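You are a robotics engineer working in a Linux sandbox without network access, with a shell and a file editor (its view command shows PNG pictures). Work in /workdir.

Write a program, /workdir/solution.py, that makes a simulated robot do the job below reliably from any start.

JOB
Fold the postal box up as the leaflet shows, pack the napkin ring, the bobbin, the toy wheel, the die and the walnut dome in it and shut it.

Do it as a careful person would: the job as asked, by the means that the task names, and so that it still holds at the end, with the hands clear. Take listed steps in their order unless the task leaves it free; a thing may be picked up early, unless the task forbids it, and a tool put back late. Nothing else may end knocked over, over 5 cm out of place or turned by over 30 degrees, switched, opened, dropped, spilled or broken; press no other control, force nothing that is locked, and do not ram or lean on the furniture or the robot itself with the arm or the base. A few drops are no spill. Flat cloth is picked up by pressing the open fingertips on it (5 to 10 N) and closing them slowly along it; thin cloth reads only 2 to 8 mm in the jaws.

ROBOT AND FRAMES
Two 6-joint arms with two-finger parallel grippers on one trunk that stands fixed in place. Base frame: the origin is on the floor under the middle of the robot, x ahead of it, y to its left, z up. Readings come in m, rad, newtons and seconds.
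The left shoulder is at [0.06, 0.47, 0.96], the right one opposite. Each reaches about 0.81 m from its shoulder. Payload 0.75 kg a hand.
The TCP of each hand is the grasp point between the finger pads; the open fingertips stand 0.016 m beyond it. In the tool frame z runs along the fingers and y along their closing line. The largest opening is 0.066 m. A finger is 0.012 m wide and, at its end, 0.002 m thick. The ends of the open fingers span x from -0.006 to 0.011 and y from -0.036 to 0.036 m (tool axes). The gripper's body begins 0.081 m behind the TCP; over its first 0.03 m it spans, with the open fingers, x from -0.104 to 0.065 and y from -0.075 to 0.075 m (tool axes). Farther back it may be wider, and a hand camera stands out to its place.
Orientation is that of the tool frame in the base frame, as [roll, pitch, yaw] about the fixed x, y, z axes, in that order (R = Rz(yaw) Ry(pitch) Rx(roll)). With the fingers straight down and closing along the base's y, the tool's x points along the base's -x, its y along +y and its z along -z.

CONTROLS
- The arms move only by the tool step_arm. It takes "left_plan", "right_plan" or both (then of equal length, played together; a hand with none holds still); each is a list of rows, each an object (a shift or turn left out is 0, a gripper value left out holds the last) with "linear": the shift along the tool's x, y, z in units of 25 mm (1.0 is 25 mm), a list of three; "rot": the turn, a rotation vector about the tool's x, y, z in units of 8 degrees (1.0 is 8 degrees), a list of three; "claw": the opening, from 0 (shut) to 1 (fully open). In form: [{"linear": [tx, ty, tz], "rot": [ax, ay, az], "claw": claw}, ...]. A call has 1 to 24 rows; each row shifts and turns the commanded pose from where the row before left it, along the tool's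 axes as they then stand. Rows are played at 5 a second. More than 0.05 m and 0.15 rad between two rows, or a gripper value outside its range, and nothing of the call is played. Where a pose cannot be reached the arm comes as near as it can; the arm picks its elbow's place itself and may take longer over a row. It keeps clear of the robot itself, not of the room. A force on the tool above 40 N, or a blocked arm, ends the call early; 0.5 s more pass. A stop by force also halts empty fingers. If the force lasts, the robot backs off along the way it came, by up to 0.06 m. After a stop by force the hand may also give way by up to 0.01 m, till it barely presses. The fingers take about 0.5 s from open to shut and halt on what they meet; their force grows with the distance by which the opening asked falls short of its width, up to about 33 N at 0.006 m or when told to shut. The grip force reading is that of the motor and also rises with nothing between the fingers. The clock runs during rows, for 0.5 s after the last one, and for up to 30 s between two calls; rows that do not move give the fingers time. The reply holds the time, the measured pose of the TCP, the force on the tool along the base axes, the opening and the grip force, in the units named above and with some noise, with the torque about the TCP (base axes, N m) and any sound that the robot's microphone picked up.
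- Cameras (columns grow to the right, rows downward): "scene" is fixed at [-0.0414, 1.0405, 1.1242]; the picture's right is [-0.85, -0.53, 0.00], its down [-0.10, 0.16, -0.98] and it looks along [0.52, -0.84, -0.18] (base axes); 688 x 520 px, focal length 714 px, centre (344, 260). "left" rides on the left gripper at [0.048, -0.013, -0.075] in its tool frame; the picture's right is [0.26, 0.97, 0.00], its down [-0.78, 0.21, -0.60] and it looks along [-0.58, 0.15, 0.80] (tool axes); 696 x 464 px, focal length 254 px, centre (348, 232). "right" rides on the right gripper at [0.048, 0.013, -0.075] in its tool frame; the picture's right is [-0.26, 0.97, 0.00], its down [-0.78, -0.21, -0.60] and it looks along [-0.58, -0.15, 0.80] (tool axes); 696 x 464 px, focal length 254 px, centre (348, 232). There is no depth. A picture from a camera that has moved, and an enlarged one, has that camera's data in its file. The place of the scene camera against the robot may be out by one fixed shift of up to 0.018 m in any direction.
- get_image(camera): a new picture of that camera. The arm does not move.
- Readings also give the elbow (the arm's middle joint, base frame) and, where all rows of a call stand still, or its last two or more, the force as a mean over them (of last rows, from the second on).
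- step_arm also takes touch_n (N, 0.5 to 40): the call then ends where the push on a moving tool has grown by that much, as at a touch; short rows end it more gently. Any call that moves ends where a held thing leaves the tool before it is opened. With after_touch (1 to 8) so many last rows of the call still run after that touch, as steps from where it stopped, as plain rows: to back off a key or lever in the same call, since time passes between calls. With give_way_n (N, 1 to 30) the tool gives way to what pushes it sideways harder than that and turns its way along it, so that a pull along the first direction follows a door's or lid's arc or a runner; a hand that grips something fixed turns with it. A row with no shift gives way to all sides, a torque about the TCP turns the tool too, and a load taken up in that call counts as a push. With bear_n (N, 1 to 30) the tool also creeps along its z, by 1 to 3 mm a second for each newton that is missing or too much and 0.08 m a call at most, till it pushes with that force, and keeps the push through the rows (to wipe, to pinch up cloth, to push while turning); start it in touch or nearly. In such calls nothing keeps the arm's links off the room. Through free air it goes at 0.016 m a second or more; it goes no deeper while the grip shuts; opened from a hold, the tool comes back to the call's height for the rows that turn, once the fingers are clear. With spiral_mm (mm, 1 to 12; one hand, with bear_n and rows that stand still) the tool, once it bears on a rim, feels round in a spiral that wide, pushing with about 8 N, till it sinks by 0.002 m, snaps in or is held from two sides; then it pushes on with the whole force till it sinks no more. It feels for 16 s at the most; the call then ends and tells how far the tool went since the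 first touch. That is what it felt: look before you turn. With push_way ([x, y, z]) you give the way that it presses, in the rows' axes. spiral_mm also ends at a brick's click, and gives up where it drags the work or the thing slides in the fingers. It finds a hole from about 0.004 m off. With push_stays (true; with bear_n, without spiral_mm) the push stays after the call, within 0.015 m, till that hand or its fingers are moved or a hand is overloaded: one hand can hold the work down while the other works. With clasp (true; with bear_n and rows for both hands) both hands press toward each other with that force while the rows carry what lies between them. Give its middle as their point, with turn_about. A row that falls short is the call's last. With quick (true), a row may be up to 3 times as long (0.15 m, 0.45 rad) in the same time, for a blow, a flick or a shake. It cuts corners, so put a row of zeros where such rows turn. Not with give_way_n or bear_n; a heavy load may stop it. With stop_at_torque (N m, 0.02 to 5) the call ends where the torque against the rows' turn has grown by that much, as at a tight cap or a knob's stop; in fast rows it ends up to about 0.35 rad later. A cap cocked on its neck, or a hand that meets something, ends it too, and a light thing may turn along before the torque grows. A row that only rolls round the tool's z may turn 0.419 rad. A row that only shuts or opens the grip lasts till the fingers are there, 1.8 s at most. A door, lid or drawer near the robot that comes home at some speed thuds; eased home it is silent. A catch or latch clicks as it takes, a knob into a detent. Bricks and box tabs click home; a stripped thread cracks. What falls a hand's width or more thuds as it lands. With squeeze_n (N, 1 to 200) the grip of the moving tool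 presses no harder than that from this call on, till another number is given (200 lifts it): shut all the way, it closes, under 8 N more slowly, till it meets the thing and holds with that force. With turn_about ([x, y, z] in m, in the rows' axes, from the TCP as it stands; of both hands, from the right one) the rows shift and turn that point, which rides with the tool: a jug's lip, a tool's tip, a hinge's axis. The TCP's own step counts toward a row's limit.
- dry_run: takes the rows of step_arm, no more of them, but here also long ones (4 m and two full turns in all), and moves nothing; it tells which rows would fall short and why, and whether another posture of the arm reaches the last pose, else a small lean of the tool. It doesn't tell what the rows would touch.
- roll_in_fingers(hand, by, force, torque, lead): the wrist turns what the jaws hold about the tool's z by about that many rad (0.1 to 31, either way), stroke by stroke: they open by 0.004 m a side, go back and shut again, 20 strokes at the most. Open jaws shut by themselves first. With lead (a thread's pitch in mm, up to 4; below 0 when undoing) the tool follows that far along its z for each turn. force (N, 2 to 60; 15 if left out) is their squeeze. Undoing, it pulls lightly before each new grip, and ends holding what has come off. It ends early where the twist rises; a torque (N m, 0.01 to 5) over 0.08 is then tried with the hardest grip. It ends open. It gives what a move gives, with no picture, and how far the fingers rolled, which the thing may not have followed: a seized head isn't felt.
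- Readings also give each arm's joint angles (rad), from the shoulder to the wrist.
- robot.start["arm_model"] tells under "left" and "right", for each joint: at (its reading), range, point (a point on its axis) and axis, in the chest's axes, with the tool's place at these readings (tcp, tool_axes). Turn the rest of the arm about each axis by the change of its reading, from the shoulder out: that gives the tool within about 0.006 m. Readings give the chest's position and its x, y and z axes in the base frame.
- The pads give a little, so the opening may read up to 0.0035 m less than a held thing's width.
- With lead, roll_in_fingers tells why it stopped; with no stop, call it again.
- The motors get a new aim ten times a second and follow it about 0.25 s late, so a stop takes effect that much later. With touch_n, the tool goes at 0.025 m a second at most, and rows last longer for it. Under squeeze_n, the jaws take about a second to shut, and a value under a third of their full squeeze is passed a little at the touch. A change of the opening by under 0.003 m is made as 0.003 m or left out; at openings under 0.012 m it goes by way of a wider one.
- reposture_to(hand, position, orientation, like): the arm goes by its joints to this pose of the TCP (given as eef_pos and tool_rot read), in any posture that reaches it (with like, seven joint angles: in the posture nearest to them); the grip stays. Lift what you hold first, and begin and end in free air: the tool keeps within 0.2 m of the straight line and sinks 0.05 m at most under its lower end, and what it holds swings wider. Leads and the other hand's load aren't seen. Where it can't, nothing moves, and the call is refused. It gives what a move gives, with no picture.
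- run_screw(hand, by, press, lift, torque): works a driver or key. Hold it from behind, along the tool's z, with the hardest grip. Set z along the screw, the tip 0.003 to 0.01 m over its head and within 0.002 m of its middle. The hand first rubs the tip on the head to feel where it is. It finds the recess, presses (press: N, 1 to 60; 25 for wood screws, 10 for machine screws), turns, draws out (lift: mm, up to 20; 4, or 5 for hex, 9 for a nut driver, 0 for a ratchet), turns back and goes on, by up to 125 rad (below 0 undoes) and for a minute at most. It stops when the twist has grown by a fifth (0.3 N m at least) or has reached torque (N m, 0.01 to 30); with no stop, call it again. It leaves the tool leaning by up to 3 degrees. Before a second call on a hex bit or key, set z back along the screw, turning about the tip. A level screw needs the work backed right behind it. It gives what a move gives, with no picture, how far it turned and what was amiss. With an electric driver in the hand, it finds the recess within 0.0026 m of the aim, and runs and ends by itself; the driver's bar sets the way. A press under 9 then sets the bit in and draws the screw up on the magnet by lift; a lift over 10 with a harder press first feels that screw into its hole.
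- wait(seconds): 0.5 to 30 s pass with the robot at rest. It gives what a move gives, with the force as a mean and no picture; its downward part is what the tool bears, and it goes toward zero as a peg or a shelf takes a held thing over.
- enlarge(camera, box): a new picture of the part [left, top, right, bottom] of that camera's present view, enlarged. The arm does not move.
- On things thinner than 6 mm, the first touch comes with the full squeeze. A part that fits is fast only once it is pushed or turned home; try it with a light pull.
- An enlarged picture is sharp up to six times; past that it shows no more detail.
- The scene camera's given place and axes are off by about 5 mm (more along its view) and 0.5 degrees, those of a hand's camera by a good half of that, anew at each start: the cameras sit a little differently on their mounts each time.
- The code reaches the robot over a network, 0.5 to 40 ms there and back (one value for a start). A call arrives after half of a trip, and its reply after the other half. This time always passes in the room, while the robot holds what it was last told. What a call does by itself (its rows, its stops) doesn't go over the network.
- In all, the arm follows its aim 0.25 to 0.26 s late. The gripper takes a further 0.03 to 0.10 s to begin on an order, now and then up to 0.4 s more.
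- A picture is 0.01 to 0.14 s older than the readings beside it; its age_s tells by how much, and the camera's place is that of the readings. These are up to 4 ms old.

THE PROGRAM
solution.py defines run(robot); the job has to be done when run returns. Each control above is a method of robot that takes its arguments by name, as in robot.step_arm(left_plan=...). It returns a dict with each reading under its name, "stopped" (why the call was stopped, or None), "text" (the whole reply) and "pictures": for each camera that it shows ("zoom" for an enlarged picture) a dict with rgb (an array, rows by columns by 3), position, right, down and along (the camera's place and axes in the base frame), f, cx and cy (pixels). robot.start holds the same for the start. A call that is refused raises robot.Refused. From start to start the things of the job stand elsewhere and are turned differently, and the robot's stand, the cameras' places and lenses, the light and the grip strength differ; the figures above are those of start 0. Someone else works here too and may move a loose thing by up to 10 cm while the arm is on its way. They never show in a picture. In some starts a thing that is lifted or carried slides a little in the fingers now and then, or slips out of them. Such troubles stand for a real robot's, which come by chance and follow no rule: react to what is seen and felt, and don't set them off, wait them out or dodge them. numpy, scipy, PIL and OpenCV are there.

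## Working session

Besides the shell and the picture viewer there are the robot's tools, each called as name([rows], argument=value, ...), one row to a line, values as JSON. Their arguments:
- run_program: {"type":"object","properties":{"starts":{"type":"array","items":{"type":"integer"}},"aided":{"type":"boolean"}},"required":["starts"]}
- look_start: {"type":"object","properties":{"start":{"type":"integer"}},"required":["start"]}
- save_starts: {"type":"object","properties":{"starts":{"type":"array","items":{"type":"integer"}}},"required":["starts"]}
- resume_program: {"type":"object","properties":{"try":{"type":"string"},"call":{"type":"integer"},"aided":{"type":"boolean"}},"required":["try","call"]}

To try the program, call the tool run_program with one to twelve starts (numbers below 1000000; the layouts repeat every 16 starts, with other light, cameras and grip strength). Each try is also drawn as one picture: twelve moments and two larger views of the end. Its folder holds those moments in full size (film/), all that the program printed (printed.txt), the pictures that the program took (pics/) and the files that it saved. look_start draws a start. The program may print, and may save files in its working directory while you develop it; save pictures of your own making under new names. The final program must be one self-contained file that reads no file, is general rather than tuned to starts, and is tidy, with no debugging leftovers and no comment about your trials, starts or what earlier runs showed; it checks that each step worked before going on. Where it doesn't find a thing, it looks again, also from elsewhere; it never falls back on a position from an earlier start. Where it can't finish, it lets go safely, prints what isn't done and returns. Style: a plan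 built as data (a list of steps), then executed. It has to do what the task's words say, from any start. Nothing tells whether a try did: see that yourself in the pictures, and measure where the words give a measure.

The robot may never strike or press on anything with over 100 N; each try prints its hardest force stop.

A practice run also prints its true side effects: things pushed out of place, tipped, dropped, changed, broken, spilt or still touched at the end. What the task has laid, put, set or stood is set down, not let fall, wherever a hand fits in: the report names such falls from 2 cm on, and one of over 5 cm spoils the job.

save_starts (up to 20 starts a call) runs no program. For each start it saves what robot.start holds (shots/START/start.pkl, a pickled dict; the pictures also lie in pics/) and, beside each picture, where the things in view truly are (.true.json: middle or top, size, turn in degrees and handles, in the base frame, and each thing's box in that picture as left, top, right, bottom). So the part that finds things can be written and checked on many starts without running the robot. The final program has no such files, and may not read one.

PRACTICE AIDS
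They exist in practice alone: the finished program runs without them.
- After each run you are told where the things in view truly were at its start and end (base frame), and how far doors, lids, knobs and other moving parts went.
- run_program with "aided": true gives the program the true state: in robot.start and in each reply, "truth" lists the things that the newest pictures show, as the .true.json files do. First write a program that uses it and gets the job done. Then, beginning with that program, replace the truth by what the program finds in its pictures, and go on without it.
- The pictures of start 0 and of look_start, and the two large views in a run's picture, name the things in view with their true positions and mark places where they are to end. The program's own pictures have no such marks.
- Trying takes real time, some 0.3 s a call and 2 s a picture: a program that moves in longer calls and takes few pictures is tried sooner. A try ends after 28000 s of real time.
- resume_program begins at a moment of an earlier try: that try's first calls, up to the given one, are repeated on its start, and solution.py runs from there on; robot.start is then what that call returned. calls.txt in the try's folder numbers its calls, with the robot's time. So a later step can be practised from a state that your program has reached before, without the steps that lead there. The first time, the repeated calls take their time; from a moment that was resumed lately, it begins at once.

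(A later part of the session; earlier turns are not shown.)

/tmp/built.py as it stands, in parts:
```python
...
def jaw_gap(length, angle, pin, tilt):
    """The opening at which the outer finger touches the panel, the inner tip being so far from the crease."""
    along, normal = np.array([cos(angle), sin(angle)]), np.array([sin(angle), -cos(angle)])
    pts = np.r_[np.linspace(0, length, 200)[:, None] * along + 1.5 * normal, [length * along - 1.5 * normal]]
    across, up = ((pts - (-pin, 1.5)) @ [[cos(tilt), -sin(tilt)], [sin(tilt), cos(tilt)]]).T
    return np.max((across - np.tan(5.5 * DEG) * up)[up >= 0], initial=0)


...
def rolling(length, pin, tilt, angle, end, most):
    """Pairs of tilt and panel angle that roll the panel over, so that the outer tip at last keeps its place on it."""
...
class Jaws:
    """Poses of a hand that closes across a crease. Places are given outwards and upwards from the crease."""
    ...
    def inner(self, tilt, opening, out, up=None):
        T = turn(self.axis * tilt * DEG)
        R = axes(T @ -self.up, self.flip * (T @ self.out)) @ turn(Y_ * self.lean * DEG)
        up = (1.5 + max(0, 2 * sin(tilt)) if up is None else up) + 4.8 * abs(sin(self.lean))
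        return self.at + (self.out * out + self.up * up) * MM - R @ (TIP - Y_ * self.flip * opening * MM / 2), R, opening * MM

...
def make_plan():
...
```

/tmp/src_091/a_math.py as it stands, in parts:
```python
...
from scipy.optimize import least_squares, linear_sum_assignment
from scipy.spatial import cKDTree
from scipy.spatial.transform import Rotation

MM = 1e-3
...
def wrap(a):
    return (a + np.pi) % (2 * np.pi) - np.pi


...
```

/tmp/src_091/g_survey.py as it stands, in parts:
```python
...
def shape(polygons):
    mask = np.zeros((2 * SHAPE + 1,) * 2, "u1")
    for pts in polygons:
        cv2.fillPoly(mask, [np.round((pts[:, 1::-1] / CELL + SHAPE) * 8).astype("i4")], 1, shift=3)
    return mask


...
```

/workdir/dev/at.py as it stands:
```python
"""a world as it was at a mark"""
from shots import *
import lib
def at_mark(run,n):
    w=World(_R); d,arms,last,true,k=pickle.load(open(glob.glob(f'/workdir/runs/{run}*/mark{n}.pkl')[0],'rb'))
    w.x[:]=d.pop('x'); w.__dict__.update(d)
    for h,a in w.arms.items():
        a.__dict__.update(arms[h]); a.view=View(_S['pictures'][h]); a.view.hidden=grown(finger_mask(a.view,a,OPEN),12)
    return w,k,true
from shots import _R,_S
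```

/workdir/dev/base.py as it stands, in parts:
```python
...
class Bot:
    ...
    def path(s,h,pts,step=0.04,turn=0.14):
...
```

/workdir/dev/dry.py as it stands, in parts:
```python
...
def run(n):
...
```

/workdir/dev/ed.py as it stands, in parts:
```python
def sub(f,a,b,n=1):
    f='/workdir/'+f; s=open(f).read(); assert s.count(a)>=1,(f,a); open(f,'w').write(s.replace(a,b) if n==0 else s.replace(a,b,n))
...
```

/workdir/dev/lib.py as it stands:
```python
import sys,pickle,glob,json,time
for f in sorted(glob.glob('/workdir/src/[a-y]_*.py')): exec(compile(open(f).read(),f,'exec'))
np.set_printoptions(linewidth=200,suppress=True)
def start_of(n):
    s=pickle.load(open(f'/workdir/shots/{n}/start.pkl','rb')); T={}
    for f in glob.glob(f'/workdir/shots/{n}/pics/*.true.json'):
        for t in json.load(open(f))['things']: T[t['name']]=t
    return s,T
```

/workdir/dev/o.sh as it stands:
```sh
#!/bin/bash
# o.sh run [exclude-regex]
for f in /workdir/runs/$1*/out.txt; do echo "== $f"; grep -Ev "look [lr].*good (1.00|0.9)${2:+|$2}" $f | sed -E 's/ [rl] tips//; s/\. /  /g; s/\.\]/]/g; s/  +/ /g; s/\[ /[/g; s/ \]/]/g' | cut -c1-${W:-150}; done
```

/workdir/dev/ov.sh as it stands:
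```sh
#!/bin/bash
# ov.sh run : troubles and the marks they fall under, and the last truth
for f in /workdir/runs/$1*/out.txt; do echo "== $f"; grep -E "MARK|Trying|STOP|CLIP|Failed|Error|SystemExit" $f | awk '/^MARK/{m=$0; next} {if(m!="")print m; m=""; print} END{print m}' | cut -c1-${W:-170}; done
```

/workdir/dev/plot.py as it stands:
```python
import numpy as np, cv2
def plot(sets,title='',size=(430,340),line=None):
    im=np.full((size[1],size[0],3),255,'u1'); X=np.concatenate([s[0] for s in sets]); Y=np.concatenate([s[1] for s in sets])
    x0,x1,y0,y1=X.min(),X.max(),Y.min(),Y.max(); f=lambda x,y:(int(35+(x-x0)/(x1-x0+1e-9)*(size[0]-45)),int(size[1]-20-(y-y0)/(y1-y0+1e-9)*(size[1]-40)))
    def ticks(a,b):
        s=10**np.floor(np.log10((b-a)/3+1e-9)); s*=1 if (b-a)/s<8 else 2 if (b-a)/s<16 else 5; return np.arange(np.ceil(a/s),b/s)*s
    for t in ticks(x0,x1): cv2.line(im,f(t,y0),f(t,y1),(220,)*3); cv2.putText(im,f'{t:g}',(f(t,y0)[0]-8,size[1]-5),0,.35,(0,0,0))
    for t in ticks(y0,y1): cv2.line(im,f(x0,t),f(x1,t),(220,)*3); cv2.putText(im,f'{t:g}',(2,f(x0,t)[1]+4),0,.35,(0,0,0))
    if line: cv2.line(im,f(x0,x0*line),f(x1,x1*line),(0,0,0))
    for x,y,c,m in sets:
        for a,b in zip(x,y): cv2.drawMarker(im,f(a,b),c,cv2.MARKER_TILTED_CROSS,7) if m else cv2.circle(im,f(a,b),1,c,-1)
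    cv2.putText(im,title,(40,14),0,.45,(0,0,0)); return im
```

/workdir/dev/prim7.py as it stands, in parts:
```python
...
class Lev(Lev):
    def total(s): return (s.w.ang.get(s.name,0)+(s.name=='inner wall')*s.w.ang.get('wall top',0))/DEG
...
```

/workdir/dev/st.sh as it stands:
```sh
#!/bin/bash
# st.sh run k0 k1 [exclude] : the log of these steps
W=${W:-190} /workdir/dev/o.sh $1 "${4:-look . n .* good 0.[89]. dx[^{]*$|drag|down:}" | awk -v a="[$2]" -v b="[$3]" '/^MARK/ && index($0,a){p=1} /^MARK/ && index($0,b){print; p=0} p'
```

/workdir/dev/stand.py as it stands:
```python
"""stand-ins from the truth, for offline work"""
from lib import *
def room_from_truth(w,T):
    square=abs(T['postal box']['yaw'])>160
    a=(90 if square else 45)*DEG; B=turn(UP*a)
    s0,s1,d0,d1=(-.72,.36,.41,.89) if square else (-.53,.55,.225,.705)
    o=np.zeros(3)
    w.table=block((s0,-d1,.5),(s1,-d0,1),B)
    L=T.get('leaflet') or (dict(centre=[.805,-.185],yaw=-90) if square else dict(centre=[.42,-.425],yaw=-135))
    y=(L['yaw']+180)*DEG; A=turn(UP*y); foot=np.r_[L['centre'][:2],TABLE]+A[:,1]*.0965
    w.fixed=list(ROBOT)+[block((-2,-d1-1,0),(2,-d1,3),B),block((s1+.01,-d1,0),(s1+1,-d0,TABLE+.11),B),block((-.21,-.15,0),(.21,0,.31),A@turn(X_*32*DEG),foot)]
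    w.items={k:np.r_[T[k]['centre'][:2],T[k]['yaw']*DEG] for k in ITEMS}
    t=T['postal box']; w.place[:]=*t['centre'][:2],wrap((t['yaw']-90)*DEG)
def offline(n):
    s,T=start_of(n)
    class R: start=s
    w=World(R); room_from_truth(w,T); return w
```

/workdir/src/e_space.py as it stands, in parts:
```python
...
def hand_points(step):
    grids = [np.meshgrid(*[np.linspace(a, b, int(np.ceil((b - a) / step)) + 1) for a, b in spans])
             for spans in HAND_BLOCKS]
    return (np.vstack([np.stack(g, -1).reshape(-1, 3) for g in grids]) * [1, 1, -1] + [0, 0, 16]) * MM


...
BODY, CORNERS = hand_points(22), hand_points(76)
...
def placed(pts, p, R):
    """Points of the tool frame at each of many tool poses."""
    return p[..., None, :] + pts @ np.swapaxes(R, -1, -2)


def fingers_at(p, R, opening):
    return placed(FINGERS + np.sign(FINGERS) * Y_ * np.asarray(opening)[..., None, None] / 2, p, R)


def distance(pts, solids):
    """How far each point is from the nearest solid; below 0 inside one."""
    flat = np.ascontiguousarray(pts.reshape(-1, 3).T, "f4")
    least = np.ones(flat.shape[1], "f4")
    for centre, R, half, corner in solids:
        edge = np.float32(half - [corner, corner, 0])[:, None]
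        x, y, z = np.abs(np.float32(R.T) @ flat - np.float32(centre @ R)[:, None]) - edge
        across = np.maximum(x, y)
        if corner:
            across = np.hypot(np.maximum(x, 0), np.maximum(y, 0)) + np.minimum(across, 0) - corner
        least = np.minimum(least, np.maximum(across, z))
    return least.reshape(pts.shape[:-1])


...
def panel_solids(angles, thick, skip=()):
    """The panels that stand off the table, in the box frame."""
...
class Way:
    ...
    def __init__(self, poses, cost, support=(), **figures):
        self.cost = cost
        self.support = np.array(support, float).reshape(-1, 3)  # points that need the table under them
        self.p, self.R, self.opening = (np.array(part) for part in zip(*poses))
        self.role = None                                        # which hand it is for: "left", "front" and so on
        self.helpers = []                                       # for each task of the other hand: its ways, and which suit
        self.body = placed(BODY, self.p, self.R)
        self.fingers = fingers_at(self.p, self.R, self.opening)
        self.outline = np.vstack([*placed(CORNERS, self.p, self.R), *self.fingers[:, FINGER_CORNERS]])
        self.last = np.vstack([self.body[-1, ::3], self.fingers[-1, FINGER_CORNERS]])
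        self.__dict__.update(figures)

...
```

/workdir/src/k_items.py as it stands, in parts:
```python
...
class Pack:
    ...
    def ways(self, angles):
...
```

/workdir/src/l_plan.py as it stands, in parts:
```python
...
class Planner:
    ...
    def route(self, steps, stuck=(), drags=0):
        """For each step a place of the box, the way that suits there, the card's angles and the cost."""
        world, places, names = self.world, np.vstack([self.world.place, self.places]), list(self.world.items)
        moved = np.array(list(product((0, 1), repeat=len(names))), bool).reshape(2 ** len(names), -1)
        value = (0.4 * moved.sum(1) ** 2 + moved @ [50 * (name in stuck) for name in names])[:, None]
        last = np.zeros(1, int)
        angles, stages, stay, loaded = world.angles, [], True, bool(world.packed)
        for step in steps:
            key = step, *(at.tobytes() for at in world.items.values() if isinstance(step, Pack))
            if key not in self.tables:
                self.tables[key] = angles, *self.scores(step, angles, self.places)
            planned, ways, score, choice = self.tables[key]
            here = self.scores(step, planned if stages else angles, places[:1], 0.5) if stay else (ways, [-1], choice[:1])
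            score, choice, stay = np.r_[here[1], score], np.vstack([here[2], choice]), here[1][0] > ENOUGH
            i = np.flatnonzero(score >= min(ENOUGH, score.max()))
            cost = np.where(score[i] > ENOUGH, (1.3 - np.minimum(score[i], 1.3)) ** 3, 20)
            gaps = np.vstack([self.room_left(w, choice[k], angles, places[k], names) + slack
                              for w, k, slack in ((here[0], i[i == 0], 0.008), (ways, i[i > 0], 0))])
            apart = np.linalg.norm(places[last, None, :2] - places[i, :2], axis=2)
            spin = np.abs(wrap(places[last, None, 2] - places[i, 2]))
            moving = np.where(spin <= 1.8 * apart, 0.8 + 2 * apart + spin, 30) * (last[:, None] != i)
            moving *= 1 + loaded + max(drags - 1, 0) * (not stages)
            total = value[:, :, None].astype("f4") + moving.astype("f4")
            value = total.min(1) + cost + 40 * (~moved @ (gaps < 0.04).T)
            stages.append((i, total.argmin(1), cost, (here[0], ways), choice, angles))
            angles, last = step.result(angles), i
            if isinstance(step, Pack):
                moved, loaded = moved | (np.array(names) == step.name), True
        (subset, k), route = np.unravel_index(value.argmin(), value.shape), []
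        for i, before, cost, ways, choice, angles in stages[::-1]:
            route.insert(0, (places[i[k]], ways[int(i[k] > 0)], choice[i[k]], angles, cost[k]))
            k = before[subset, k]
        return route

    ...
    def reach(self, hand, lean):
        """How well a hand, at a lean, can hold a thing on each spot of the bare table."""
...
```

```bash
cd /workdir; free -m; cat /sys/fs/cgroup/memory.max /sys/fs/cgroup/memory.events 2>/dev/null; tail -3 runs/103_start0/printed.txt; W=150 dev/ov.sh 103 | grep -v "^$"
```

```text
               total        used        free      shared  buff/cache   available
Mem:            3984         382        3344          13         487        3601
Swap:              0           0           0
== /workdir/runs/103_start0/out.txt
MARK 23 56s 52s  [0] fold the right side to 24 degrees
== /workdir/runs/103_start10/out.txt
MARK 655 1275s 1357s  [17] fold the left lid wing to 50 degrees
   STOP 692 stopped in row 10 (right hand): the held thing left the tool; the commanded pose is now the measured one
MARK 830 1619s 1578s  [25] pack the toy wheel
Trying to pack the toy wheel: the toy wheel is not in the fingers.
MARK 890 1754s 1657s  [28] shut the lid
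Trying to shut the lid: the box has moved.
MARK 918 1807s 1705s  [30] end
== /workdir/runs/103_start11/out.txt
MARK 135 317s 630s  [3] fold the left side to 24 degrees
   STOP 148 stopped in row 3 (right hand): the force on the tool passed its limit at 40 N (the readings are from after the stop); th
Trying to fold the left side to 24 degrees: a move of the right arm was stopped in row 3 (right hand): the force on the tool passed its limit at 40 N 
MARK 555 1110s 1223s  [15] fold the right lid wing to 50 degrees
   STOP 603 stopped in row 5 (right hand): the held thing left the tool; the commanded pose is now the measured one
MARK 916 1810s 1701s  [30] end
== /workdir/runs/103_start12/out.txt
MARK 202 449s 740s  [5] fold the left side to 84 degrees
   STOP 218 stopped in row 1 (right hand): the held thing left the tool; the commanded pose is now the measured one
MARK 477 960s 1158s  [14] lock the front wall
   STOP 517 stopped in row 1 (left hand): the held thing left the tool; the commanded pose is now the measured one
   STOP 521 stopped in row 2 (left hand): the held thing left the tool; the commanded pose is now the measured one
MARK 611 1204s 1329s  [17] fold the left lid wing to 50 degrees
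   STOP 634 stopped in row 4 (right hand): the force on the tool passed its limit at 40 N (the readings are from after the stop); th
Trying to fold the left lid wing to 50 degrees: a move of the right arm was stopped in row 4 (right hand): the force on the tool passed its limit at 4
   STOP 659 stopped in row 4 (right hand): the force on the tool passed its limit at 40 N (the readings are from after the stop); th
Trying to fold the left lid wing to 50 degrees: a move of the right arm was stopped in row 4 (right hand): the force on the tool passed its limit at 4
MARK 938 1870s 1798s  [30] end
== /workdir/runs/103_start13/out.txt
MARK 23 54s 41s  [0] fold the right side to 24 degrees
== /workdir/runs/103_start14/out.txt
MARK 213 457s 697s  [6] turn the right front ear in
== /workdir/runs/103_start15/out.txt
MARK 160 380s 687s  [4] fold the left side to 55 degrees
Trying to fold the left side to 55 degrees: the box is not where it was.
MARK 276 605s 880s  [8] turn the right back ear in
== /workdir/runs/103_start2/out.txt
MARK 26 66s 50s  [0] fold the right side to 24 degrees
== /workdir/runs/103_start4/out.txt
MARK 246 537s 828s  [8] turn the right back ear in
Trying to turn the right back ear in: the toy wheel was not where it had been seen.
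MARK 525 1108s 1226s  [14] lock the front wall
== /workdir/runs/103_start6/out.txt
MARK 129 304s 625s  [2] fold the right side to 84 degrees
   STOP 142 stopped in row 2 (right hand): the held thing left the tool; the commanded pose is now the measured one
MARK 463 924s 1101s  [14] lock the front wall
   STOP 491 stopped in row 2 (left hand): the held thing left the tool; the commanded pose is now the measured one
   STOP 493 stopped in row 1 (left hand): the held thing left the tool; the commanded pose is now the measured one
   STOP 496 stopped in row 3 (left hand): the held thing left the tool; the commanded pose is now the measured one
MARK 636 1222s 1310s  [19] fold the lid flap to 25 degrees
   STOP 673 stopped in row 4 (right hand): the held thing left the tool; the commanded pose is now the measured one
MARK 867 1682s 1604s  [30] end
== /workdir/runs/103_start8/out.txt
MARK 25 60s 44s  [0] fold the right side to 24 degrees
== /workdir/runs/103_start9/out.txt
MARK 24 58s 45s  [0] fold the right side to 24 degrees
```

```bash
cd /workdir && cat > /tmp/prof.py <<'E'
import sys,resource,cProfile,pstats; sys.path.insert(0,'/workdir/dev')
import dry
pr=cProfile.Profile(); pr.enable(); dry.run(int(sys.argv[1])); pr.disable()
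print('peak MB',resource.getrusage(resource.RUSAGE_SELF).ru_maxrss/1024)
pstats.Stats(pr).sort_stats('cumtime').print_stats(16)
E
OMP_NUM_THREADS=1 python /tmp/prof.py 8 | cut -c1-150 | grep -v "^$" & dev/st.sh 103_start10 28 30 'zzz' | cut -c1-200; wait
```

```text
MARK 890 1754s 1657s [28] shut the lid
 route from [0.213 0.327] 63 -> here right cost 0.17 score 0.79 {'figures': (1, 15, 32)} 
 T 895 {walnut dome: (0.363, -0.033, 0.757, 0)}
 895 look l n 115 good 0.85 dx [1.8 -0.4 0] err [3.2 0] 0.2 
 901 pin: [84.8 0.1 45.5] [82.6 0.1 46.8] lag [-0.5 -0.1 0.9] F [2 0 20] w 2.6/4.0 sq 0
 904 swing [73 9]: [-125.9 4.3 168.4] [-126 -2.1 166.6] lag [2.1 -0.4 4.4] F [-3 2 -1] w 6.6/6.0 sq 0
 905 swing [88 48]: [-39.1 3.9 95] [-39 -2.5 93.3] lag [-0.6 -0.1 -0.8] F [1 -1 4] w 6.6/6.0 sq 0
 907 level: [-26.5 0.8 78.6] [-26.4 -5.1 77.1] lag [-3.2 2.7 -10.4] F [-10 2 15] w 6.1/6.0 sq 0
 T 909 {lid: 34, lid flap: 117, back wall: 91, left back ear: 92, right side: 88, box: (0.409, -0.051, 56.0, 0), napkin ring: (0.415, -0.101, 0.757, 0), bobbin: (0.406, -0.052, 0.759, 0), to
 909 look l n 119 good 0.88 dx [-5.6 14.3 0.8] err [3.5 2.1] 1.0 {'lid': (87, 34), 'lid flap': (62, 117)}
Trying to shut the lid: the box has moved.
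 T 918 {lid flap: 66, right lid wing: 75, lid: 21, back wall: 46, left back ear: 88, box: (0.432, -0.014, 58.0, 0), napkin ring: (0.439, -0.064, 0.757, 0), bobbin: (0.429, -0.015, 0.759, 0),
 doubt 3.1 918 look l n 239 good 0.85 dx [-40.6 4.4 0.5] err [6.2 0.4] 0.2 {'back wall': (97, 46), 'lid': (87, 21)}
MARK 918 1807s 1705s [29] press the lid home
MARK 918 1807s 1705s [30] end
8 137s ptR12:0.9 pnL24:1.1 D12 0 pbL24:1.2 pbR42:0.7 pnL24:1.2 pnL24:1.2 D10 8 pdR42:0.1 D7 11 D19 D1 15 D1 16 D11 23 PnL24:0.8 24 PbR42:0.3 25 PtR12:
peak MB 555.04296875
         33971912 function calls (33971888 primitive calls) in 137.496 seconds
   Ordered by: cumulative time
   List reduced from 501 to 16 due to restriction <16>
   ncalls  tottime  percall  cumtime  percall filename:lineno(function)
        1    0.003    0.003  137.496  137.496 /workdir/dev/dry.py:20(run)
       30    0.042    0.001  132.068    4.402 /workdir/src/l_plan.py:301(prepare)
       65    5.454    0.084  122.745    1.888 /workdir/src/l_plan.py:140(route)
      312    0.019    0.000   98.160    0.315 /workdir/src/l_plan.py:120(scores)
   125358    4.310    0.000   57.309    0.000 /workdir/src/l_plan.py:8(fitness)
      216    0.684    0.003   53.834    0.249 /workdir/src/l_plan.py:26(best_ways)
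   174075   47.477    0.000   49.765    0.000 /workdir/src/e_space.py:47(distance)
       96    0.009    0.000   27.809    0.290 /workdir/src/k_items.py:174(scores)
      192    0.001    0.000   27.787    0.145 /workdir/src/a_math.py:85(remembered)
       87    0.002    0.000   25.021    0.288 /workdir/src/k_items.py:181(<lambda>)
       87    3.521    0.040   25.019    0.288 /workdir/src/k_items.py:161(fetching)
      341    0.007    0.000   11.891    0.035 /workdir/src/l_plan.py:106(ways)
   782265    8.991    0.000    8.991    0.000 {method 'reduce' of 'numpy.ufunc' objects}
   134824    2.392    0.000    8.740    0.000 /workdir/src/f_world.py:20(box_frame)
     2348    2.315    0.001    8.186    0.003 /workdir/src/l_plan.py:130(room_left)
    58022    4.661    0.000    7.705    0.000 /workdir/src/d_arm.py:32(inverse)
```

```bash
cd /workdir && python - <<'E'
import sys; sys.path.insert(0,'/workdir/dev')
from ed import *
sub('src/l_plan.py','''            total = value[:, :, None].astype("f4") + moving.astype("f4")
            value = total.min(1) + cost + 40 * (~moved @ (gaps < 0.04).T)
            stages.append((i, total.argmin(1), cost, (here[0], ways), choice, angles))
''','''            before = np.array([(moving + row).argmin(1) for row in value.astype("f4")])
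            value = np.take_along_axis(value, before, 1) + moving[np.arange(len(i)), before]
            value += cost + 40 * (~moved @ (gaps < 0.04).T)
            stages.append((i, before, cost, (here[0], ways), choice, angles))
''')
sub('src/l_plan.py','''            apart = np.linalg.norm(places[last, None, :2] - places[i, :2], axis=2)
            spin = np.abs(wrap(places[last, None, 2] - places[i, 2]))
            moving = np.where(spin <= 1.8 * apart, 0.8 + 2 * apart + spin, 30) * (last[:, None] != i)
            moving *= 1 + loaded + max(drags - 1, 0) * (not stages)
''','''            moving = efforts[i][:, last] * np.float32(1 + loaded + max(drags - 1, 0) * (not stages))
''')
sub('src/l_plan.py','''        last = np.zeros(1, int)
        angles, stages, stay, loaded''','''        apart, spin = cdist(places[:, :2], places[:, :2]), cdist(places[:, 2:], places[:, 2:])
        efforts = np.where(spin <= 1.8 * apart, 0.8 + 2 * apart + spin, 30).astype("f4") * ~np.eye(len(places), dtype=bool)
        last = np.zeros(1, int)
        angles, stages, stay, loaded''')
sub('src/a_math.py','from scipy.spatial import cKDTree\n','from scipy.spatial import cKDTree\nfrom scipy.spatial.distance import cdist\n')
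sub('src/e_space.py','''    flat = np.ascontiguousarray(pts.reshape(-1, 3).T, "f4")
''','''    if pts.size > 60000:                                        # small batches stay in the processor's cache
        batches = np.array_split(pts.reshape(-1, 3), pts.size // 48000 + 1)
        return np.concatenate([distance(batch, solids) for batch in batches]).reshape(pts.shape[:-1])
    flat = np.ascontiguousarray(pts.reshape(-1, 3).T, "f4")
''')
sub('src/e_space.py','''        self.body = placed(BODY, self.p, self.R)
        self.fingers = fingers_at(self.p, self.R, self.opening)
''','''        self.body = placed(BODY, self.p, self.R).astype("f4")
        self.fingers = fingers_at(self.p, self.R, self.opening).astype("f4")
''')
E
head -16 src/a_math.py; grep -n "place\[2\]\|self.place\[:\]" src/g_survey.py src/f_world.py | head; OMP_NUM_THREADS=1 python /tmp/prof.py 8 | cut -c1-150 | grep -v "^$" | head -12 & grep -oE "^MARK.*|^   T [0-9]+|(right|left) lid wing: [0-9]+|lid flap: [0-9]+|'(right|left) lid wing': \([0-9, None]+\)" runs/103_start10/out.txt | sed -n '/\[15\]/,$p' | tr '\n' ' ' | sed -E 's/(   T [0-9]+ )+(   T|MARK)/ \2/g; s/MARK/\n/g' | cut -c1-260; wait
```

```text
import re
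from contextlib import suppress
from copy import copy
from itertools import product

import cv2
import numpy as np
from scipy.linalg import block_diag
from scipy.optimize import least_squares, linear_sum_assignment
from scipy.spatial import cKDTree
from scipy.spatial.distance import cdist
from scipy.spatial.transform import Rotation

MM = 1e-3
DEG = np.pi / 180
X_, Y_, UP = np.eye(3)
src/g_survey.py:144:    angle = max(world.place[2] + np.arange(-25, 25.1, 0.5) * DEG, key=lambda a: edges(a)[0].sum())
src/f_world.py:87:        self.place[:] = place

 570 1118s 1254s  [15] fold the right lid wing to 50 degrees     T 581 'right lid wing': (0, 0)    T 601 right lid wing: 16 'right lid wing': (16, 16)    T 616 'right lid wing': (16, 16)    T 639 right lid wing: 67 left lid wing: 1 'right lid wing': (68, 67) 
 639 1246s 1339s  [16] fold the right lid wing to 88 degrees 'right lid wing': (68, 67)    T 655 right lid wing: 90 'right lid wing': (91, 90) 
 655 1275s 1357s  [17] fold the left lid wing to 50 degrees    T 675 left lid wing: 36 'left lid wing': (34, 36) 'left lid wing': (35, 36)    T 700 left lid wing: 101 right lid wing: 77 'left lid wing': (101, 101) 
 700 1359s 1413s  [18] fold the left lid wing to 88 degrees 
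 700 1359s 1413s  [19] fold the lid flap to 25 degrees    T 725 lid flap: 42 
 725 1407s 1443s  [20] fold the lid flap to 50 degrees    T 743 lid flap: 57 
 743 1441s 1464s  [21] lift the lid    T 767 lid flap: 56 
 767 1487s 1494s  [22] raise the back wall    T 785 lid flap: 57 
 785 1523s 1519s  [23] pack the napkin ring     T 801 left lid wing: 100  
 815 1581s 1554s  [24] pack the bobbin  
 830 1619s 1578s  [25] pack the toy wheel  
 860 1688s 1617s  [26] pack the die  
 875 1722s 1637s  [27] pack the walnut dome  
 890 1754s 1657s  [28] shut the lid     T 909 lid flap: 117    T 918 lid flap: 66 right lid wing: 75 
 918 1807s 1705s  [29] press the lid home 
 918 1807s 1705s  [30] end 
8 109s ptR12:0.9 pnL24:1.1 D12 0 pbL24:1.2 pbR42:0.7 pnL24:1.2 pnL24:1.2 D10 8 pdR42:0.1 D7 11 D19 D1 15 D1 16 D11 23 PnL24:0.8 24 PbR42:0.3 25 PtR12:
peak MB 354.109375
         34514154 function calls (34480955 primitive calls) in 109.298 seconds
   Ordered by: cumulative time
   List reduced from 514 to 16 due to restriction <16>
   ncalls  tottime  percall  cumtime  percall filename:lineno(function)
        1    0.003    0.003  109.298  109.298 /workdir/dev/dry.py:20(run)
       30    0.025    0.001  104.297    3.477 /workdir/src/l_plan.py:301(prepare)
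       65    2.443    0.038   95.281    1.466 /workdir/src/l_plan.py:140(route)
      312    0.016    0.000   85.160    0.273 /workdir/src/l_plan.py:120(scores)
   125358    4.059    0.000   55.189    0.000 /workdir/src/l_plan.py:8(fitness)
      216    0.637    0.003   51.998    0.241 /workdir/src/l_plan.py:26(best_ways)
```

View /workdir/runs/103_start10/p0909.png

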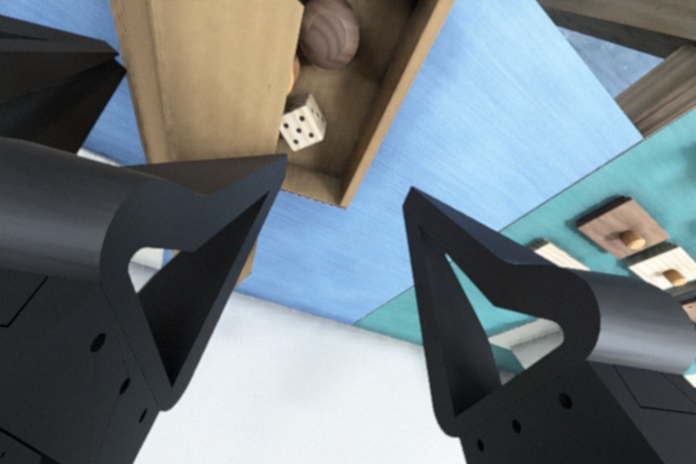

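```bash
cd /workdir && cat src/i_fold.py; dev/st.sh 103_start10 17 18 'zzz' | cut -c1-170
```

```text
# ---------------------------------------------------------------- folding a panel with one hand
# One fingertip pins the card beside the crease while the other takes the panel's edge up and over.
# Figures here are in mm and degrees.

LEVERS = {"side": 43, "wing": 35, "flap": 34, "inner wall": 43.5}


def sin(degrees):
    return np.sin(degrees * DEG)


def cos(degrees):
    return np.cos(degrees * DEG)


def bend(angles, name):
    """How far a panel is folded. The inner wall's two creases count as one."""
    return (angles[name] + (name == "inner wall") * angles["wall top"]) / DEG


def bent(angles, name, degrees):
    if name == "inner wall":
        return {**angles, name: degrees * DEG / 2, "wall top": degrees * DEG / 2}
    return {**angles, name: degrees * DEG}


def springs_back(name, peak):
    """The angle that a panel comes to rest at after being folded so far."""
    return 0.585 * (peak - (28 if name == "inner wall" else 14)) + 3


def jaw_gap(length, angle, pin, tilt):
    """The opening at which the outer finger touches the panel, the inner tip being so far from the crease."""
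    along, normal = np.array([cos(angle), sin(angle)]), np.array([sin(angle), -cos(angle)])
    pts = np.r_[np.linspace(0, length, 200)[:, None] * along + 1.5 * normal, [length * along - 1.5 * normal]]
    across, up = ((pts - (-pin, 1.5)) @ [[cos(tilt), -sin(tilt)], [sin(tilt), cos(tilt)]]).T
    return np.max((across - np.tan(5.5 * DEG) * up)[up >= 0], initial=0)


def following(length, pin, start, first_tilt, tilt):
    """The panel's angle while its edge keeps its place on the tilting finger."""
    up = length * sin(start - first_tilt) + pin * (sin(tilt) - sin(first_tilt))
    return tilt + np.arcsin(np.clip(up / length, -1, 1)) / DEG


def prying(length, pin, start, first_tilt, most):
    """The tilts that lift the edge till closing the fingers can take over."""
    tilts = [first_tilt]
    while tilts[-1] < most and (len(tilts) < 3 or following(length, pin, start, first_tilt, tilts[-1]) - tilts[-1] < 38):
        tilts.append(min(most, tilts[-1] + min(1 + 0.25 * (tilts[-1] - first_tilt), 3)))
    return tilts[1:]


def rolling(length, pin, tilt, angle, end, most):
    """Pairs of tilt and panel angle that roll the panel over, so that the outer tip at last keeps its place on it."""
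    def on_arc(a):
        return np.arctan2(lever * sin(a), pin + lever * cos(a)) / DEG

    lever = np.clip(pin * sin(most), 0.6 * length, 0.77 * length)
    top = min(most, on_arc(np.arange(90, 180)).max())
    angles = np.linspace(angle, end, int(max((top - tilt) / 3.5, (end - angle) / 7)) + 2)[1:]
    ramp = tilt + (top - tilt) * np.minimum((angles - angle) / max(min(end, top + 70) - angle, 25), 1)
    return np.column_stack([np.where(angles > 125, np.minimum(ramp, on_arc(angles)), ramp), angles])


class Jaws:
    """Poses of a hand that closes across a crease. Places are given outwards and upwards from the crease."""

    def __init__(self, name, angles, along, flip, lean):
        two = name == "inner wall"
        at, self.out, self.up, self.axis = crease("wall top" if two else name, angles)
        self.at = at + (self.axis * along + self.out * 3.5 * two) * MM
        self.flip, self.lean = flip, lean

    def inner(self, tilt, opening, out, up=None):
        T = turn(self.axis * tilt * DEG)
        R = axes(T @ -self.up, self.flip * (T @ self.out)) @ turn(Y_ * self.lean * DEG)
        up = (1.5 + max(0, 2 * sin(tilt)) if up is None else up) + 4.8 * abs(sin(self.lean))
        return self.at + (self.out * out + self.up * up) * MM - R @ (TIP - Y_ * self.flip * opening * MM / 2), R, opening * MM

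    def outer(self, tilt, opening, out, up=-1.5):
        return self.inner(tilt, opening, out - opening * cos(tilt), up - opening * sin(tilt))

    def landed(self, world, arm):
        """The same jaws at the place along the crease where the hand has come down."""
        jaws = copy(self)
        jaws.at = self.at + self.axis * ((world.point_in_box(arm.tip()) - self.at) @ self.axis)
        return jaws

    def tip(self, world, arm, finger):
        """Where the inner (-1) or outer (1) fingertip is."""
        at = (world.point_in_box(arm.tip(finger * self.flip)) - self.at) / MM
        return at @ self.out, at @ self.up - 4.8 * abs(sin(self.lean))


class Fold:
    """One stroke, repeated if need be, that leaves a panel resting at no less than an angle."""

    tries = 5

    def __init__(self, name, least, aim, exact=False):
        self.name, self.least, self.aim, self.exact = name, least, aim, exact
        self.length = next(length for kind, length in LEVERS.items() if kind in name)
        self.what = f"fold the {name} to {least} degrees"
        self.panels = ["wall top"] * (name == "inner wall") + [name]
        self.stiff = exact and "side" in name                   # its ears meet the flat walls, so it needs a long lever
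        self.extra = 0.0                                        # what the last stroke fell short by
        self.squeeze = 17 + (43 - min(self.length, 43)) / 4     # too little drops the edge, too much slides the card

    def done(self, world):
        return bend(world.angles, self.name) >= self.least

    def result(self, angles):
        return self.left_at(angles, self.aim)

    def left_at(self, angles, degrees):
        """The card's angles after a stroke. The flat walls bend a side's ears back as it goes over."""
        ears = {NAMES[k]: -13 * DEG for k in CARRIED[self.name][1:] if self.stiff}
        return bent({**angles, **ears}, self.name, max(degrees, bend(angles, self.name)))

    def reach(self, start):
        """Where the outer tip passes the edge and comes down, the opening, the first tilt and the stroke's last angle."""
        passing = self.length * cos(start) + 4 + 2 * sin(start)
        out = passing - 4 * self.stiff
        opening = 66 if self.stiff else min(66, out + self.length + 2)
        end = 150 if self.stiff else 180 if opening - out > 0.85 * self.length else 135
        if self.exact:
            end = min(end, (self.aim + self.extra - springs_back(self.name, 0)) / 0.585 + 4)
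        return passing, out, opening, -np.arcsin(3 / opening) / DEG, end

    def ways(self, angles):
        start = bend(angles, self.name)
        passing, out, opening, first, end = self.reach(start)
        pin, ways = opening - out, []
        others = panel_solids(angles, 8 * MM, [NAMES[k] for k in CARRIED[self.name]])
        near = panel_solids(angles, 3 * MM, [NAMES[k] for k in CARRIED[self.name]] + ["wall top"])
        tilts = (44, 39, 34) if start < 50 else (40, 35, 30) if self.stiff else (35, 30)
        places = (0,) if "wall" in self.name else (0, 25, -25)
        for most, along, flip, lean in product(tilts, places, (1, -1), (0, 10, -10, 20, -20, 30, -30)):
            jaws = Jaws(self.name, angles, along, flip, lean)
            last = min(end, most + 90)
            poses = [jaws.outer(first, opening, passing, 60), jaws.outer(first, opening, out),
                     jaws.inner(most * 0.6, opening - 10, -pin), jaws.inner(most, jaw_gap(self.length, last, pin, most), -pin)]
            cost = (abs(lean) / 40) ** 2 + abs(along) / 250 + (tilts[0] - most) / 35
            way = Way(poses, cost, [jaws.at, jaws.at - jaws.out * pin * MM], jaws=jaws, most=most)
            if way.room(others, near) > 0:
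                ways.append(way)
        return ways

    def do(self, world, way):
        arm, jaws, length = world.arms[way.hand], way.jaws, self.length
        passing, out, opening, tilt, end = self.reach(bend(world.angles, self.name))
        world.travel(arm.hand, world.to_base(jaws.outer(tilt, opening, passing, 60)))
        world.look(arm.hand, self.panels)
        start = angle = bend(world.angles, self.name)
        if self.done(world):
            return
        passing, out, opening, tilt, end = self.reach(start)
        landing = world.to_base((jaws.at + jaws.out * out * MM, np.eye(3)))[0]
        under = 4 * (start < 10 and distance(landing, [world.table]) > 14 * MM)     # beyond the table's edge
        tilt -= np.arcsin(under / opening) / DEG
        finger = -jaws.flip * (1 if under else 0.4)
        pose = world.to_base(jaws.outer(tilt, opening, out, -1.5 - under))
        arm.move([world.to_base(jaws.outer(tilt, opening, passing, 30)), raised(pose, 12 * MM)], free=True)
        arm.settle(*raised(pose, 9 * MM)[:2], tries=1)
        arm.move([pose], step=3 * MM, rest=0)
        arm.bear(pose, 11, finger, (1,))
        jaws, opening = jaws.landed(world, arm), arm.width / MM
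        pin = -jaws.tip(world, arm, -1)[0]
        note(world, arm, "touch")
        pose, arm.opening = world.to_base(jaws.inner(tilt, opening, -pin)), arm.width
        if start - tilt < 38:
            pose = world.to_base(jaws.inner(tilt, min(opening - 3.1, jaw_gap(length, start, pin, tilt) + 1), -pin))
            arm.press([pose], 11, finger, squeeze_n=8)
            arm.boost = min(arm.boost, 3)
        arm.bear(pose, 26 if start - tilt < 38 else 20, finger, (0.8, 1))
        note(world, arm, "down")
        pin = -jaws.tip(world, arm, -1)[0]
        inner = -pin
        if start - tilt < 38:
            tilt, angle, pin, inner = self.pry(world, arm, jaws, start, tilt, pin, way.most)
        if angle - tilt > 33:
            tilt, angle = self.roll(world, arm, jaws, tilt, angle, pin, inner, end, way.most)
        opening, inner = min(66, arm.width / MM + 8), jaws.tip(world, arm, -1)[0]
        arm.opening = arm.width + MM
        arm.press([world.to_base(jaws.inner(tilt, opening, inner))], 12, -jaws.flip)
        arm.move([world.to_base(jaws.inner(tilt, opening, inner, 10)), world.to_base(jaws.inner(0, 66, inner, 60))],
                 step=10 * MM, spin=5 * DEG)
        world.angles = self.left_at(world.angles, springs_back(self.name, angle))
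        world.disturbed()
        was = world.to_base((jaws.at, np.eye(3)))[0]
        world.inspect(arm.hand, self.panels)
        if angle < 45:
            self.squeeze += 3 if (world.point_in_box(was) - jaws.at) @ jaws.out < 3 * MM else -2
        if start > 50:
            self.extra = np.clip(self.extra + self.aim - bend(world.angles, self.name), 0, 12)

    def pry(self, world, arm, jaws, start, first, pin, most):
        """Pinch the edge lightly and tilt the hand about the inner tip."""
        def gap(t):
            return jaw_gap(self.length, following(self.length, pin, start, first, t), pin, t)

        squeeze, tilt = self.squeeze - 0.3 * (start - first), first
        arm.grip((gap(first) - 10) * MM, squeeze_n=squeeze)
        for _ in range(3):
            if arm.squeeze < 0.6 * squeeze:
                arm.grip(arm.opening)
        inner, inwards = jaws.tip(world, arm, -1)[0], -box_frame(world.place)[1] @ jaws.out
        pin += np.clip(arm.width / MM - gap(first) + 1.5, -8, 0)
        tilts = prying(self.length, pin, start, first, most)
        for part in np.array_split(tilts, max(1, len(tilts) // 3)):
            off = arm.width / MM - gap(tilt)
            shut = min(arm.opening, (gap(part[-1]) + off - 6) * MM)
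            shut = arm.opening if arm.opening - shut < 0.1 * MM else min(shut, arm.opening - 3.1 * MM)
            arm.play([(arm.joints_for(*world.to_base(jaws.inner(t, gap(t) + off, inner))[:2]), shut, 28, -jaws.flip,
                       inwards * np.interp(t - first, (0, 3, 8, 28), (0, 6, 6, 4))) for t in part],
                     squeeze_n=max(4, squeeze - 0.5 * max(0, part.mean() - 8)))
            arm.adapt(28)
            tilt = part[-1]
            note(world, arm, f"pry {tilt:.0f} {gap(tilt) + off:.1f}", 2)
            if arm.width / MM - gap(tilt) - off < -4:
                break
        return tilt, following(self.length, pin, start, first, tilt), pin, inner

    def roll(self, world, arm, jaws, tilt, angle, pin, inner, end, most):
        """Close the fingers to take the panel over, then let it come back slowly."""
        def at(t, a, tight=1.5):
            gap = min(66, jaw_gap(self.length, a, pin, t))
            return *world.to_base(jaws.inner(t, gap - tight / 2, inner))[:2], max(gap - tight, 0) * MM

        angles = np.arange(angle, max(end, angle + 1))
        angle = angles[np.argmin([abs(jaw_gap(self.length, a, pin, tilt) - arm.width / MM) for a in angles])]
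        arm.opening, path, passed = arm.width, rolling(self.length, pin, tilt, angle, max(end, angle + 1), most), []
        for part in np.array_split(path, (len(path) + 3) // 4):
            arm.press([at(*step) for step in part], 21, -jaws.flip, squeeze_n=12, spin=5 * DEG)
            passed += list(part)
            note(world, arm, f"roll {part[-1][0]:.0f} {part[-1][1]:.0f} {arm.opening / MM:.1f}", 2)
            if arm.width - arm.opening > 5 * MM:
                break
        peak, arm.opening = passed[-1][1], arm.width
        if self.stiff and peak > 140:
            peak = self.crush(world, arm, jaws, passed[-1][0])
        loose = max(max(t for t, _ in passed) + 35, springs_back(self.name, peak) + 8)
        back = [step for step in passed[::-1] if step[1] > loose][1::2]
        back.append((back[-1][0] if back else passed[-1][0], min(loose, peak)))
        arm.press([at(*step, 0) for step in back], 15, -jaws.flip, spin=6 * DEG, step=8 * MM)
        return back[-1][0], peak

    def crush(self, world, arm, jaws, tilt):
        """Bear on the panel with the outer fingertip alone. Gives the angle that it goes to."""
        out, up = jaws.tip(world, arm, 1)
        pose = world.to_base(jaws.outer(tilt - 12, arm.width / MM, out - 1.5, up - 3))
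        arm.boost = 0.0
        for force in (20, 25 + self.extra / 3, 28 + self.extra / 3, 28 + self.extra / 3):
            if arm.force[2] < 28:
                arm.press([pose], force, jaws.flip, squeeze_n=22, spin=6.5 * DEG)
                arm.boost = min(arm.boost, 3)
                note(world, arm, "crush")
        out, up = jaws.tip(world, arm, 1)
        return np.arctan2(up - 3, out) / DEG
MARK 655 1275s 1357s [17] fold the left lid wing to 50 degrees
 route from [0.36 0.329] 53 -> here right cost 0.14 score 1.16 {'most': 39} (-1, 0)
 661 touch: [-211.6 -49.7 0.9] [-211.5 -115.4 -2.2] lag [0.6 -0.4 0.6] F [-6 2 10] w 65.8/66.0 sq 0
 664 down: [-211.7 -50.8 0.7] [-211.7 -113.3 -2] lag [0.1 1 0.8] F [2 -4 26] w 62.5/62.7 sq 0
 666 pry 3 60.5: [-211.6 -51.1 0.6] [-211.7 -111.5 3.6] lag [0.1 0.3 1.2] F [2 -9 32] w 60.5/50.9 sq 19
 667 pry 15 58.2: [-211.7 -51.1 1.2] [-211.8 -107.7 15.6] lag [0.2 0.4 0.9] F [5 -7 30] w 58.4/50.9 sq 15
 668 pry 24 55.4: [-211.6 -51.2 1.5] [-211.7 -101.5 23.7] lag [0.1 0 0.8] F [4 -6 27] w 55.0/47.8 sq 11
 669 pry 33 51.1: [-211.7 -50.5 2.1] [-211.9 -93.7 29.4] lag [0.3 -0.3 0.6] F [2 -8 26] w 51.1/44.7 sq 6
 670 pry 39 47.8: [-211.8 -51.4 2.5] [-211.9 -88.1 32.1] lag [0.2 0.3 0.5] F [-1 -9 26] w 47.2/41.6 sq 3
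 T 675 {left lid wing: 36}
 route from [0.359 0.328] 52 -> here right cost 0.00 score 1.30 {'most': 44} (-1, 0)
 682 touch: [-211.6 -44.4 0.7] [-211.4 -110.4 -2.3] lag [0.5 -0.6 0.4] F [-4 0 9] w 66.0/66.0 sq 0
 685 down: [-211.5 -45.1 0.4] [-211.6 -104.9 -2.1] lag [0.1 0.3 0.6] F [2 -3 25] w 59.8/60.5 sq 0
 687 pry -0 51.2: [-211.6 -45.3 0.5] [-211.9 -92.3 0.2] lag [0.2 -2.2 0.6] F [1 -2 29] w 47.0/45.2 sq 7
 688 roll 19 78 40.4: [-211.3 -45.3 1.3] [-211.5 -83.6 14] lag [-0.2 -0.4 0.7] F [2 -1 21] w 40.3/40.4 sq 0
 689 roll 38 105 32.0: [-211.2 -45.3 1.8] [-211.4 -69.8 20.5] lag [-0.3 -0.7 1.1] F [-2 -0 23] w 30.8/32.0 sq 0
 690 roll 44 132 18.6: [-211.6 -46.2 1.7] [-211.6 -59.5 14.7] lag [0 0.4 1] F [-2 -2 22] w 18.6/18.6 sq 0
 691 roll 44 160 8.8: [-211.8 -47.2 2.3] [-211.8 -53.3 8.1] lag [0.2 1.4 0.6] F [-1 -3 21] w 8.4/8.8 sq 0
 STOP 692 stopped in row 10 (right hand): the held thing left the tool; the commanded pose is now the measured one
 694 roll 0 180 4.2: [-211.4 -44 3.9] [-211.3 -52.5 4] lag [-0 0.2 -2.9] F [-6 2 24] w 8.5/4.2 sq 19
 T 700 {left lid wing: 101, right lid wing: 77}
MARK 700 1359s 1413s [18] fold the left lid wing to 88 degrees
```

```bash
cd /workdir && cat > /tmp/t7.py <<'E'
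import sys; sys.path.insert(0,'/workdir/dev')
from at import *
w,k,true=at_mark('103_start10',655)
FINE=hand_points(5)
for st,a0 in ((17,0),(17,36),(18,68)):
  s=make_plan()[st]; ang={**w.angles,'left lid wing':a0*DEG}
  passing,out,opening,first,end=s.reach(a0); pin=opening-out
  true=panel_solids(ang,HALF,['left lid wing'])
  print(st,a0,pin,end,[(x.most,x.jaws.flip,x.jaws.lean) for x in s.ways(ang) if abs(x.jaws.lean)<15 and abs(x.jaws.at[0]+.211)<.005])
  for most in (44,39,35,30):
    j=Jaws('left lid wing',ang,0,-1,0)
    print('  ',most,[(round(t),round(a),round(distance(placed(FINE,*j.inner(t,min(66,jaw_gap(35,a,pin,t)),-pin)[:2]),true).min()/MM)) for t,a in rolling(35,pin,0,60,end,most)[2::2]])
E
python /tmp/t7.py; dev/st.sh 103_start12 17 18 'zzz' | cut -c1-150 | grep -B4 -A1 STOP;  dev/st.sh 103_start11 3 4 'zzz' | cut -c1-150 | grep -B5 -A1 STOP
```

```text
17 0 27.0 135 [(39, 1, 0), (39, 1, 10), (39, 1, -10), (39, -1, 0), (39, -1, 10), (39, -1, -10), (34, 1, 0), (34, 1, 10), (34, 1, -10), (34, -1, 0), (34, -1, 10), (34, -1, -10)]
   44 [(14, 77, 48), (24, 89, 35), (33, 100, 22), (42, 112, 9), (44, 123, 4), (44, 135, 3)]
   39 [(15, 79, 47), (25, 91, 33), (35, 104, 19), (39, 116, 12), (39, 129, 10)]
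   35 [(16, 80, 45), (27, 94, 30), (35, 108, 18), (35, 121, 15), (35, 135, 14)]
   30 [(15, 80, 46), (26, 94, 31), (30, 108, 23), (30, 121, 21), (30, 135, 20)]
17 36 32.50883469229189 180 [(44, 1, 0), (44, -1, 0), (39, 1, 0), (39, 1, 10), (39, 1, -10), (39, -1, 0), (39, -1, 10), (39, -1, -10), (34, 1, 0), (34, 1, 10), (34, 1, -10), (34, -1, 0), (34, -1, 10), (34, -1, -10)]
   44 [(16, 80, 42), (27, 93, 28), (38, 107, 14), (44, 120, 3), (44, 133, 1), (42, 147, 2), (34, 160, 10), (15, 173, 35)]
   39 [(16, 80, 43), (27, 93, 29), (37, 107, 15), (39, 120, 9), (39, 133, 8), (38, 147, 8), (29, 160, 15), (12, 173, 40)]
   35 [(16, 80, 43), (26, 93, 29), (35, 107, 17), (35, 120, 14), (35, 133, 12), (35, 147, 10), (29, 160, 15), (12, 173, 40)]
   30 [(15, 80, 44), (25, 93, 30), (30, 107, 23), (30, 120, 20), (30, 133, 18), (30, 147, 16), (29, 160, 15), (12, 173, 40)]
18 68 37.0 173.55555555555557 [(35, 1, 0), (35, 1, 10), (35, 1, -10), (35, -1, 0), (35, -1, 10), (35, -1, -10), (30, 1, 0), (30, 1, 10), (30, 1, -10), (30, -1, 0), (30, -1, 10), (30, -1, -10)]
   44 [(16, 80, 41), (27, 93, 27), (38, 107, 12), (44, 120, 2), (44, 133, 0), (42, 147, 0), (34, 160, 7), (14, 174, 36)]
   39 [(16, 80, 41), (27, 93, 28), (37, 107, 13), (39, 120, 8), (39, 133, 6), (36, 147, 8), (28, 160, 15), (11, 174, 42)]
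   35 [(16, 80, 42), (26, 93, 29), (35, 107, 16), (35, 120, 13), (35, 133, 12), (31, 147, 14), (23, 160, 23), (9, 174, 45)]
   30 [(15, 80, 42), (25, 93, 30), (30, 107, 21), (30, 120, 19), (30, 133, 18), (30, 147, 15), (22, 160, 24), (8, 174, 45)]
 route from [0.326 0.313] 56 -> here right cost 0.14 score 1.16 {'most': 39} (-1, 0)
 628 touch: [-211.1 -50.4 0.6] [-210.9 -116.4 -2.4] lag [0 0.4 0.5] F [-4 2 9] w 66.0/66.0 sq 0
 631 down: [-210.8 -51.2 0.3] [-210.8 -113.8 -2.5] lag [-0.2 0.7 0.8] F [4 -4 29] w 62.7/62.6 sq 0
 633 pry 3 60.0: [-210.7 -51.2 0.3] [-210.9 -111.1 3.9] lag [-0.3 -0.3 0.7] F [2 -10 29] w 60.0/50.9 sq 15
 STOP 634 stopped in row 4 (right hand): the force on the tool passed its limit at 40 N (the readings are from after the stop); th
Trying to fold the left lid wing to 50 degrees: a move of the right arm was stopped in row 4 (right hand): the force on the tool passed its limit at 4
--
 route from [0.325 0.312] 56 -> here right cost 0.21 score 1.09 {'most': 39} (-1, -10)
 653 touch: [-211.6 -49.5 1.7] [-211.4 -115.4 -1.3] lag [0.5 -0.5 0.2] F [-4 2 9] w 66.0/66.0 sq 0
 656 down: [-211.7 -50.3 1.1] [-211.6 -113.3 -1.7] lag [0.1 1 0.8] F [0 -3 28] w 63.0/62.8 sq 0
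 658 pry 3 59.9: [-211.1 -51.1 1.5] [-211.3 -110.7 5] lag [-0.3 -0.3 0.4] F [4 -9 32] w 59.7/50.9 sq 14
 STOP 659 stopped in row 4 (right hand): the force on the tool passed its limit at 40 N (the readings are from after the stop); th
Trying to fold the left lid wing to 50 degrees: a move of the right arm was stopped in row 4 (right hand): the force on the tool passed its limit at 4
 route from [0.193 0.331] 48 -> here right cost 0.00 score 1.30 {'most': 44} (-1, 0)
 141 touch: [-0.1 -62.6 0.1] [-0.3 -128.6 -2.9] lag [0.2 0.1 1.4] F [-2 1 8] w 66.1/66.0 sq 0
 144 down: [-0.2 -63.8 -0] [-0.5 -126.3 -2.7] lag [0.2 1.1 1.5] F [1 -3 20] w 62.6/62.6 sq 0
 146 pry 1 60.8: [-0.1 -63.8 -0.2] [-0.5 -124.6 1.2] lag [-0 0 1.7] F [1 -8 25] w 60.8/50.4 sq 15
 147 pry 9 60.1: [-0.5 -63.6 -0] [-0.9 -123.1 8.8] lag [0.6 -0.1 1.9] F [6 -8 25] w 60.1/50.4 sq 16
 STOP 148 stopped in row 3 (right hand): the force on the tool passed its limit at 40 N (the readings are from after the stop); th
Trying to fold the left side to 24 degrees: a move of the right arm was stopped in row 3 (right hand): the force on the tool passed its limit at 40 N 
```

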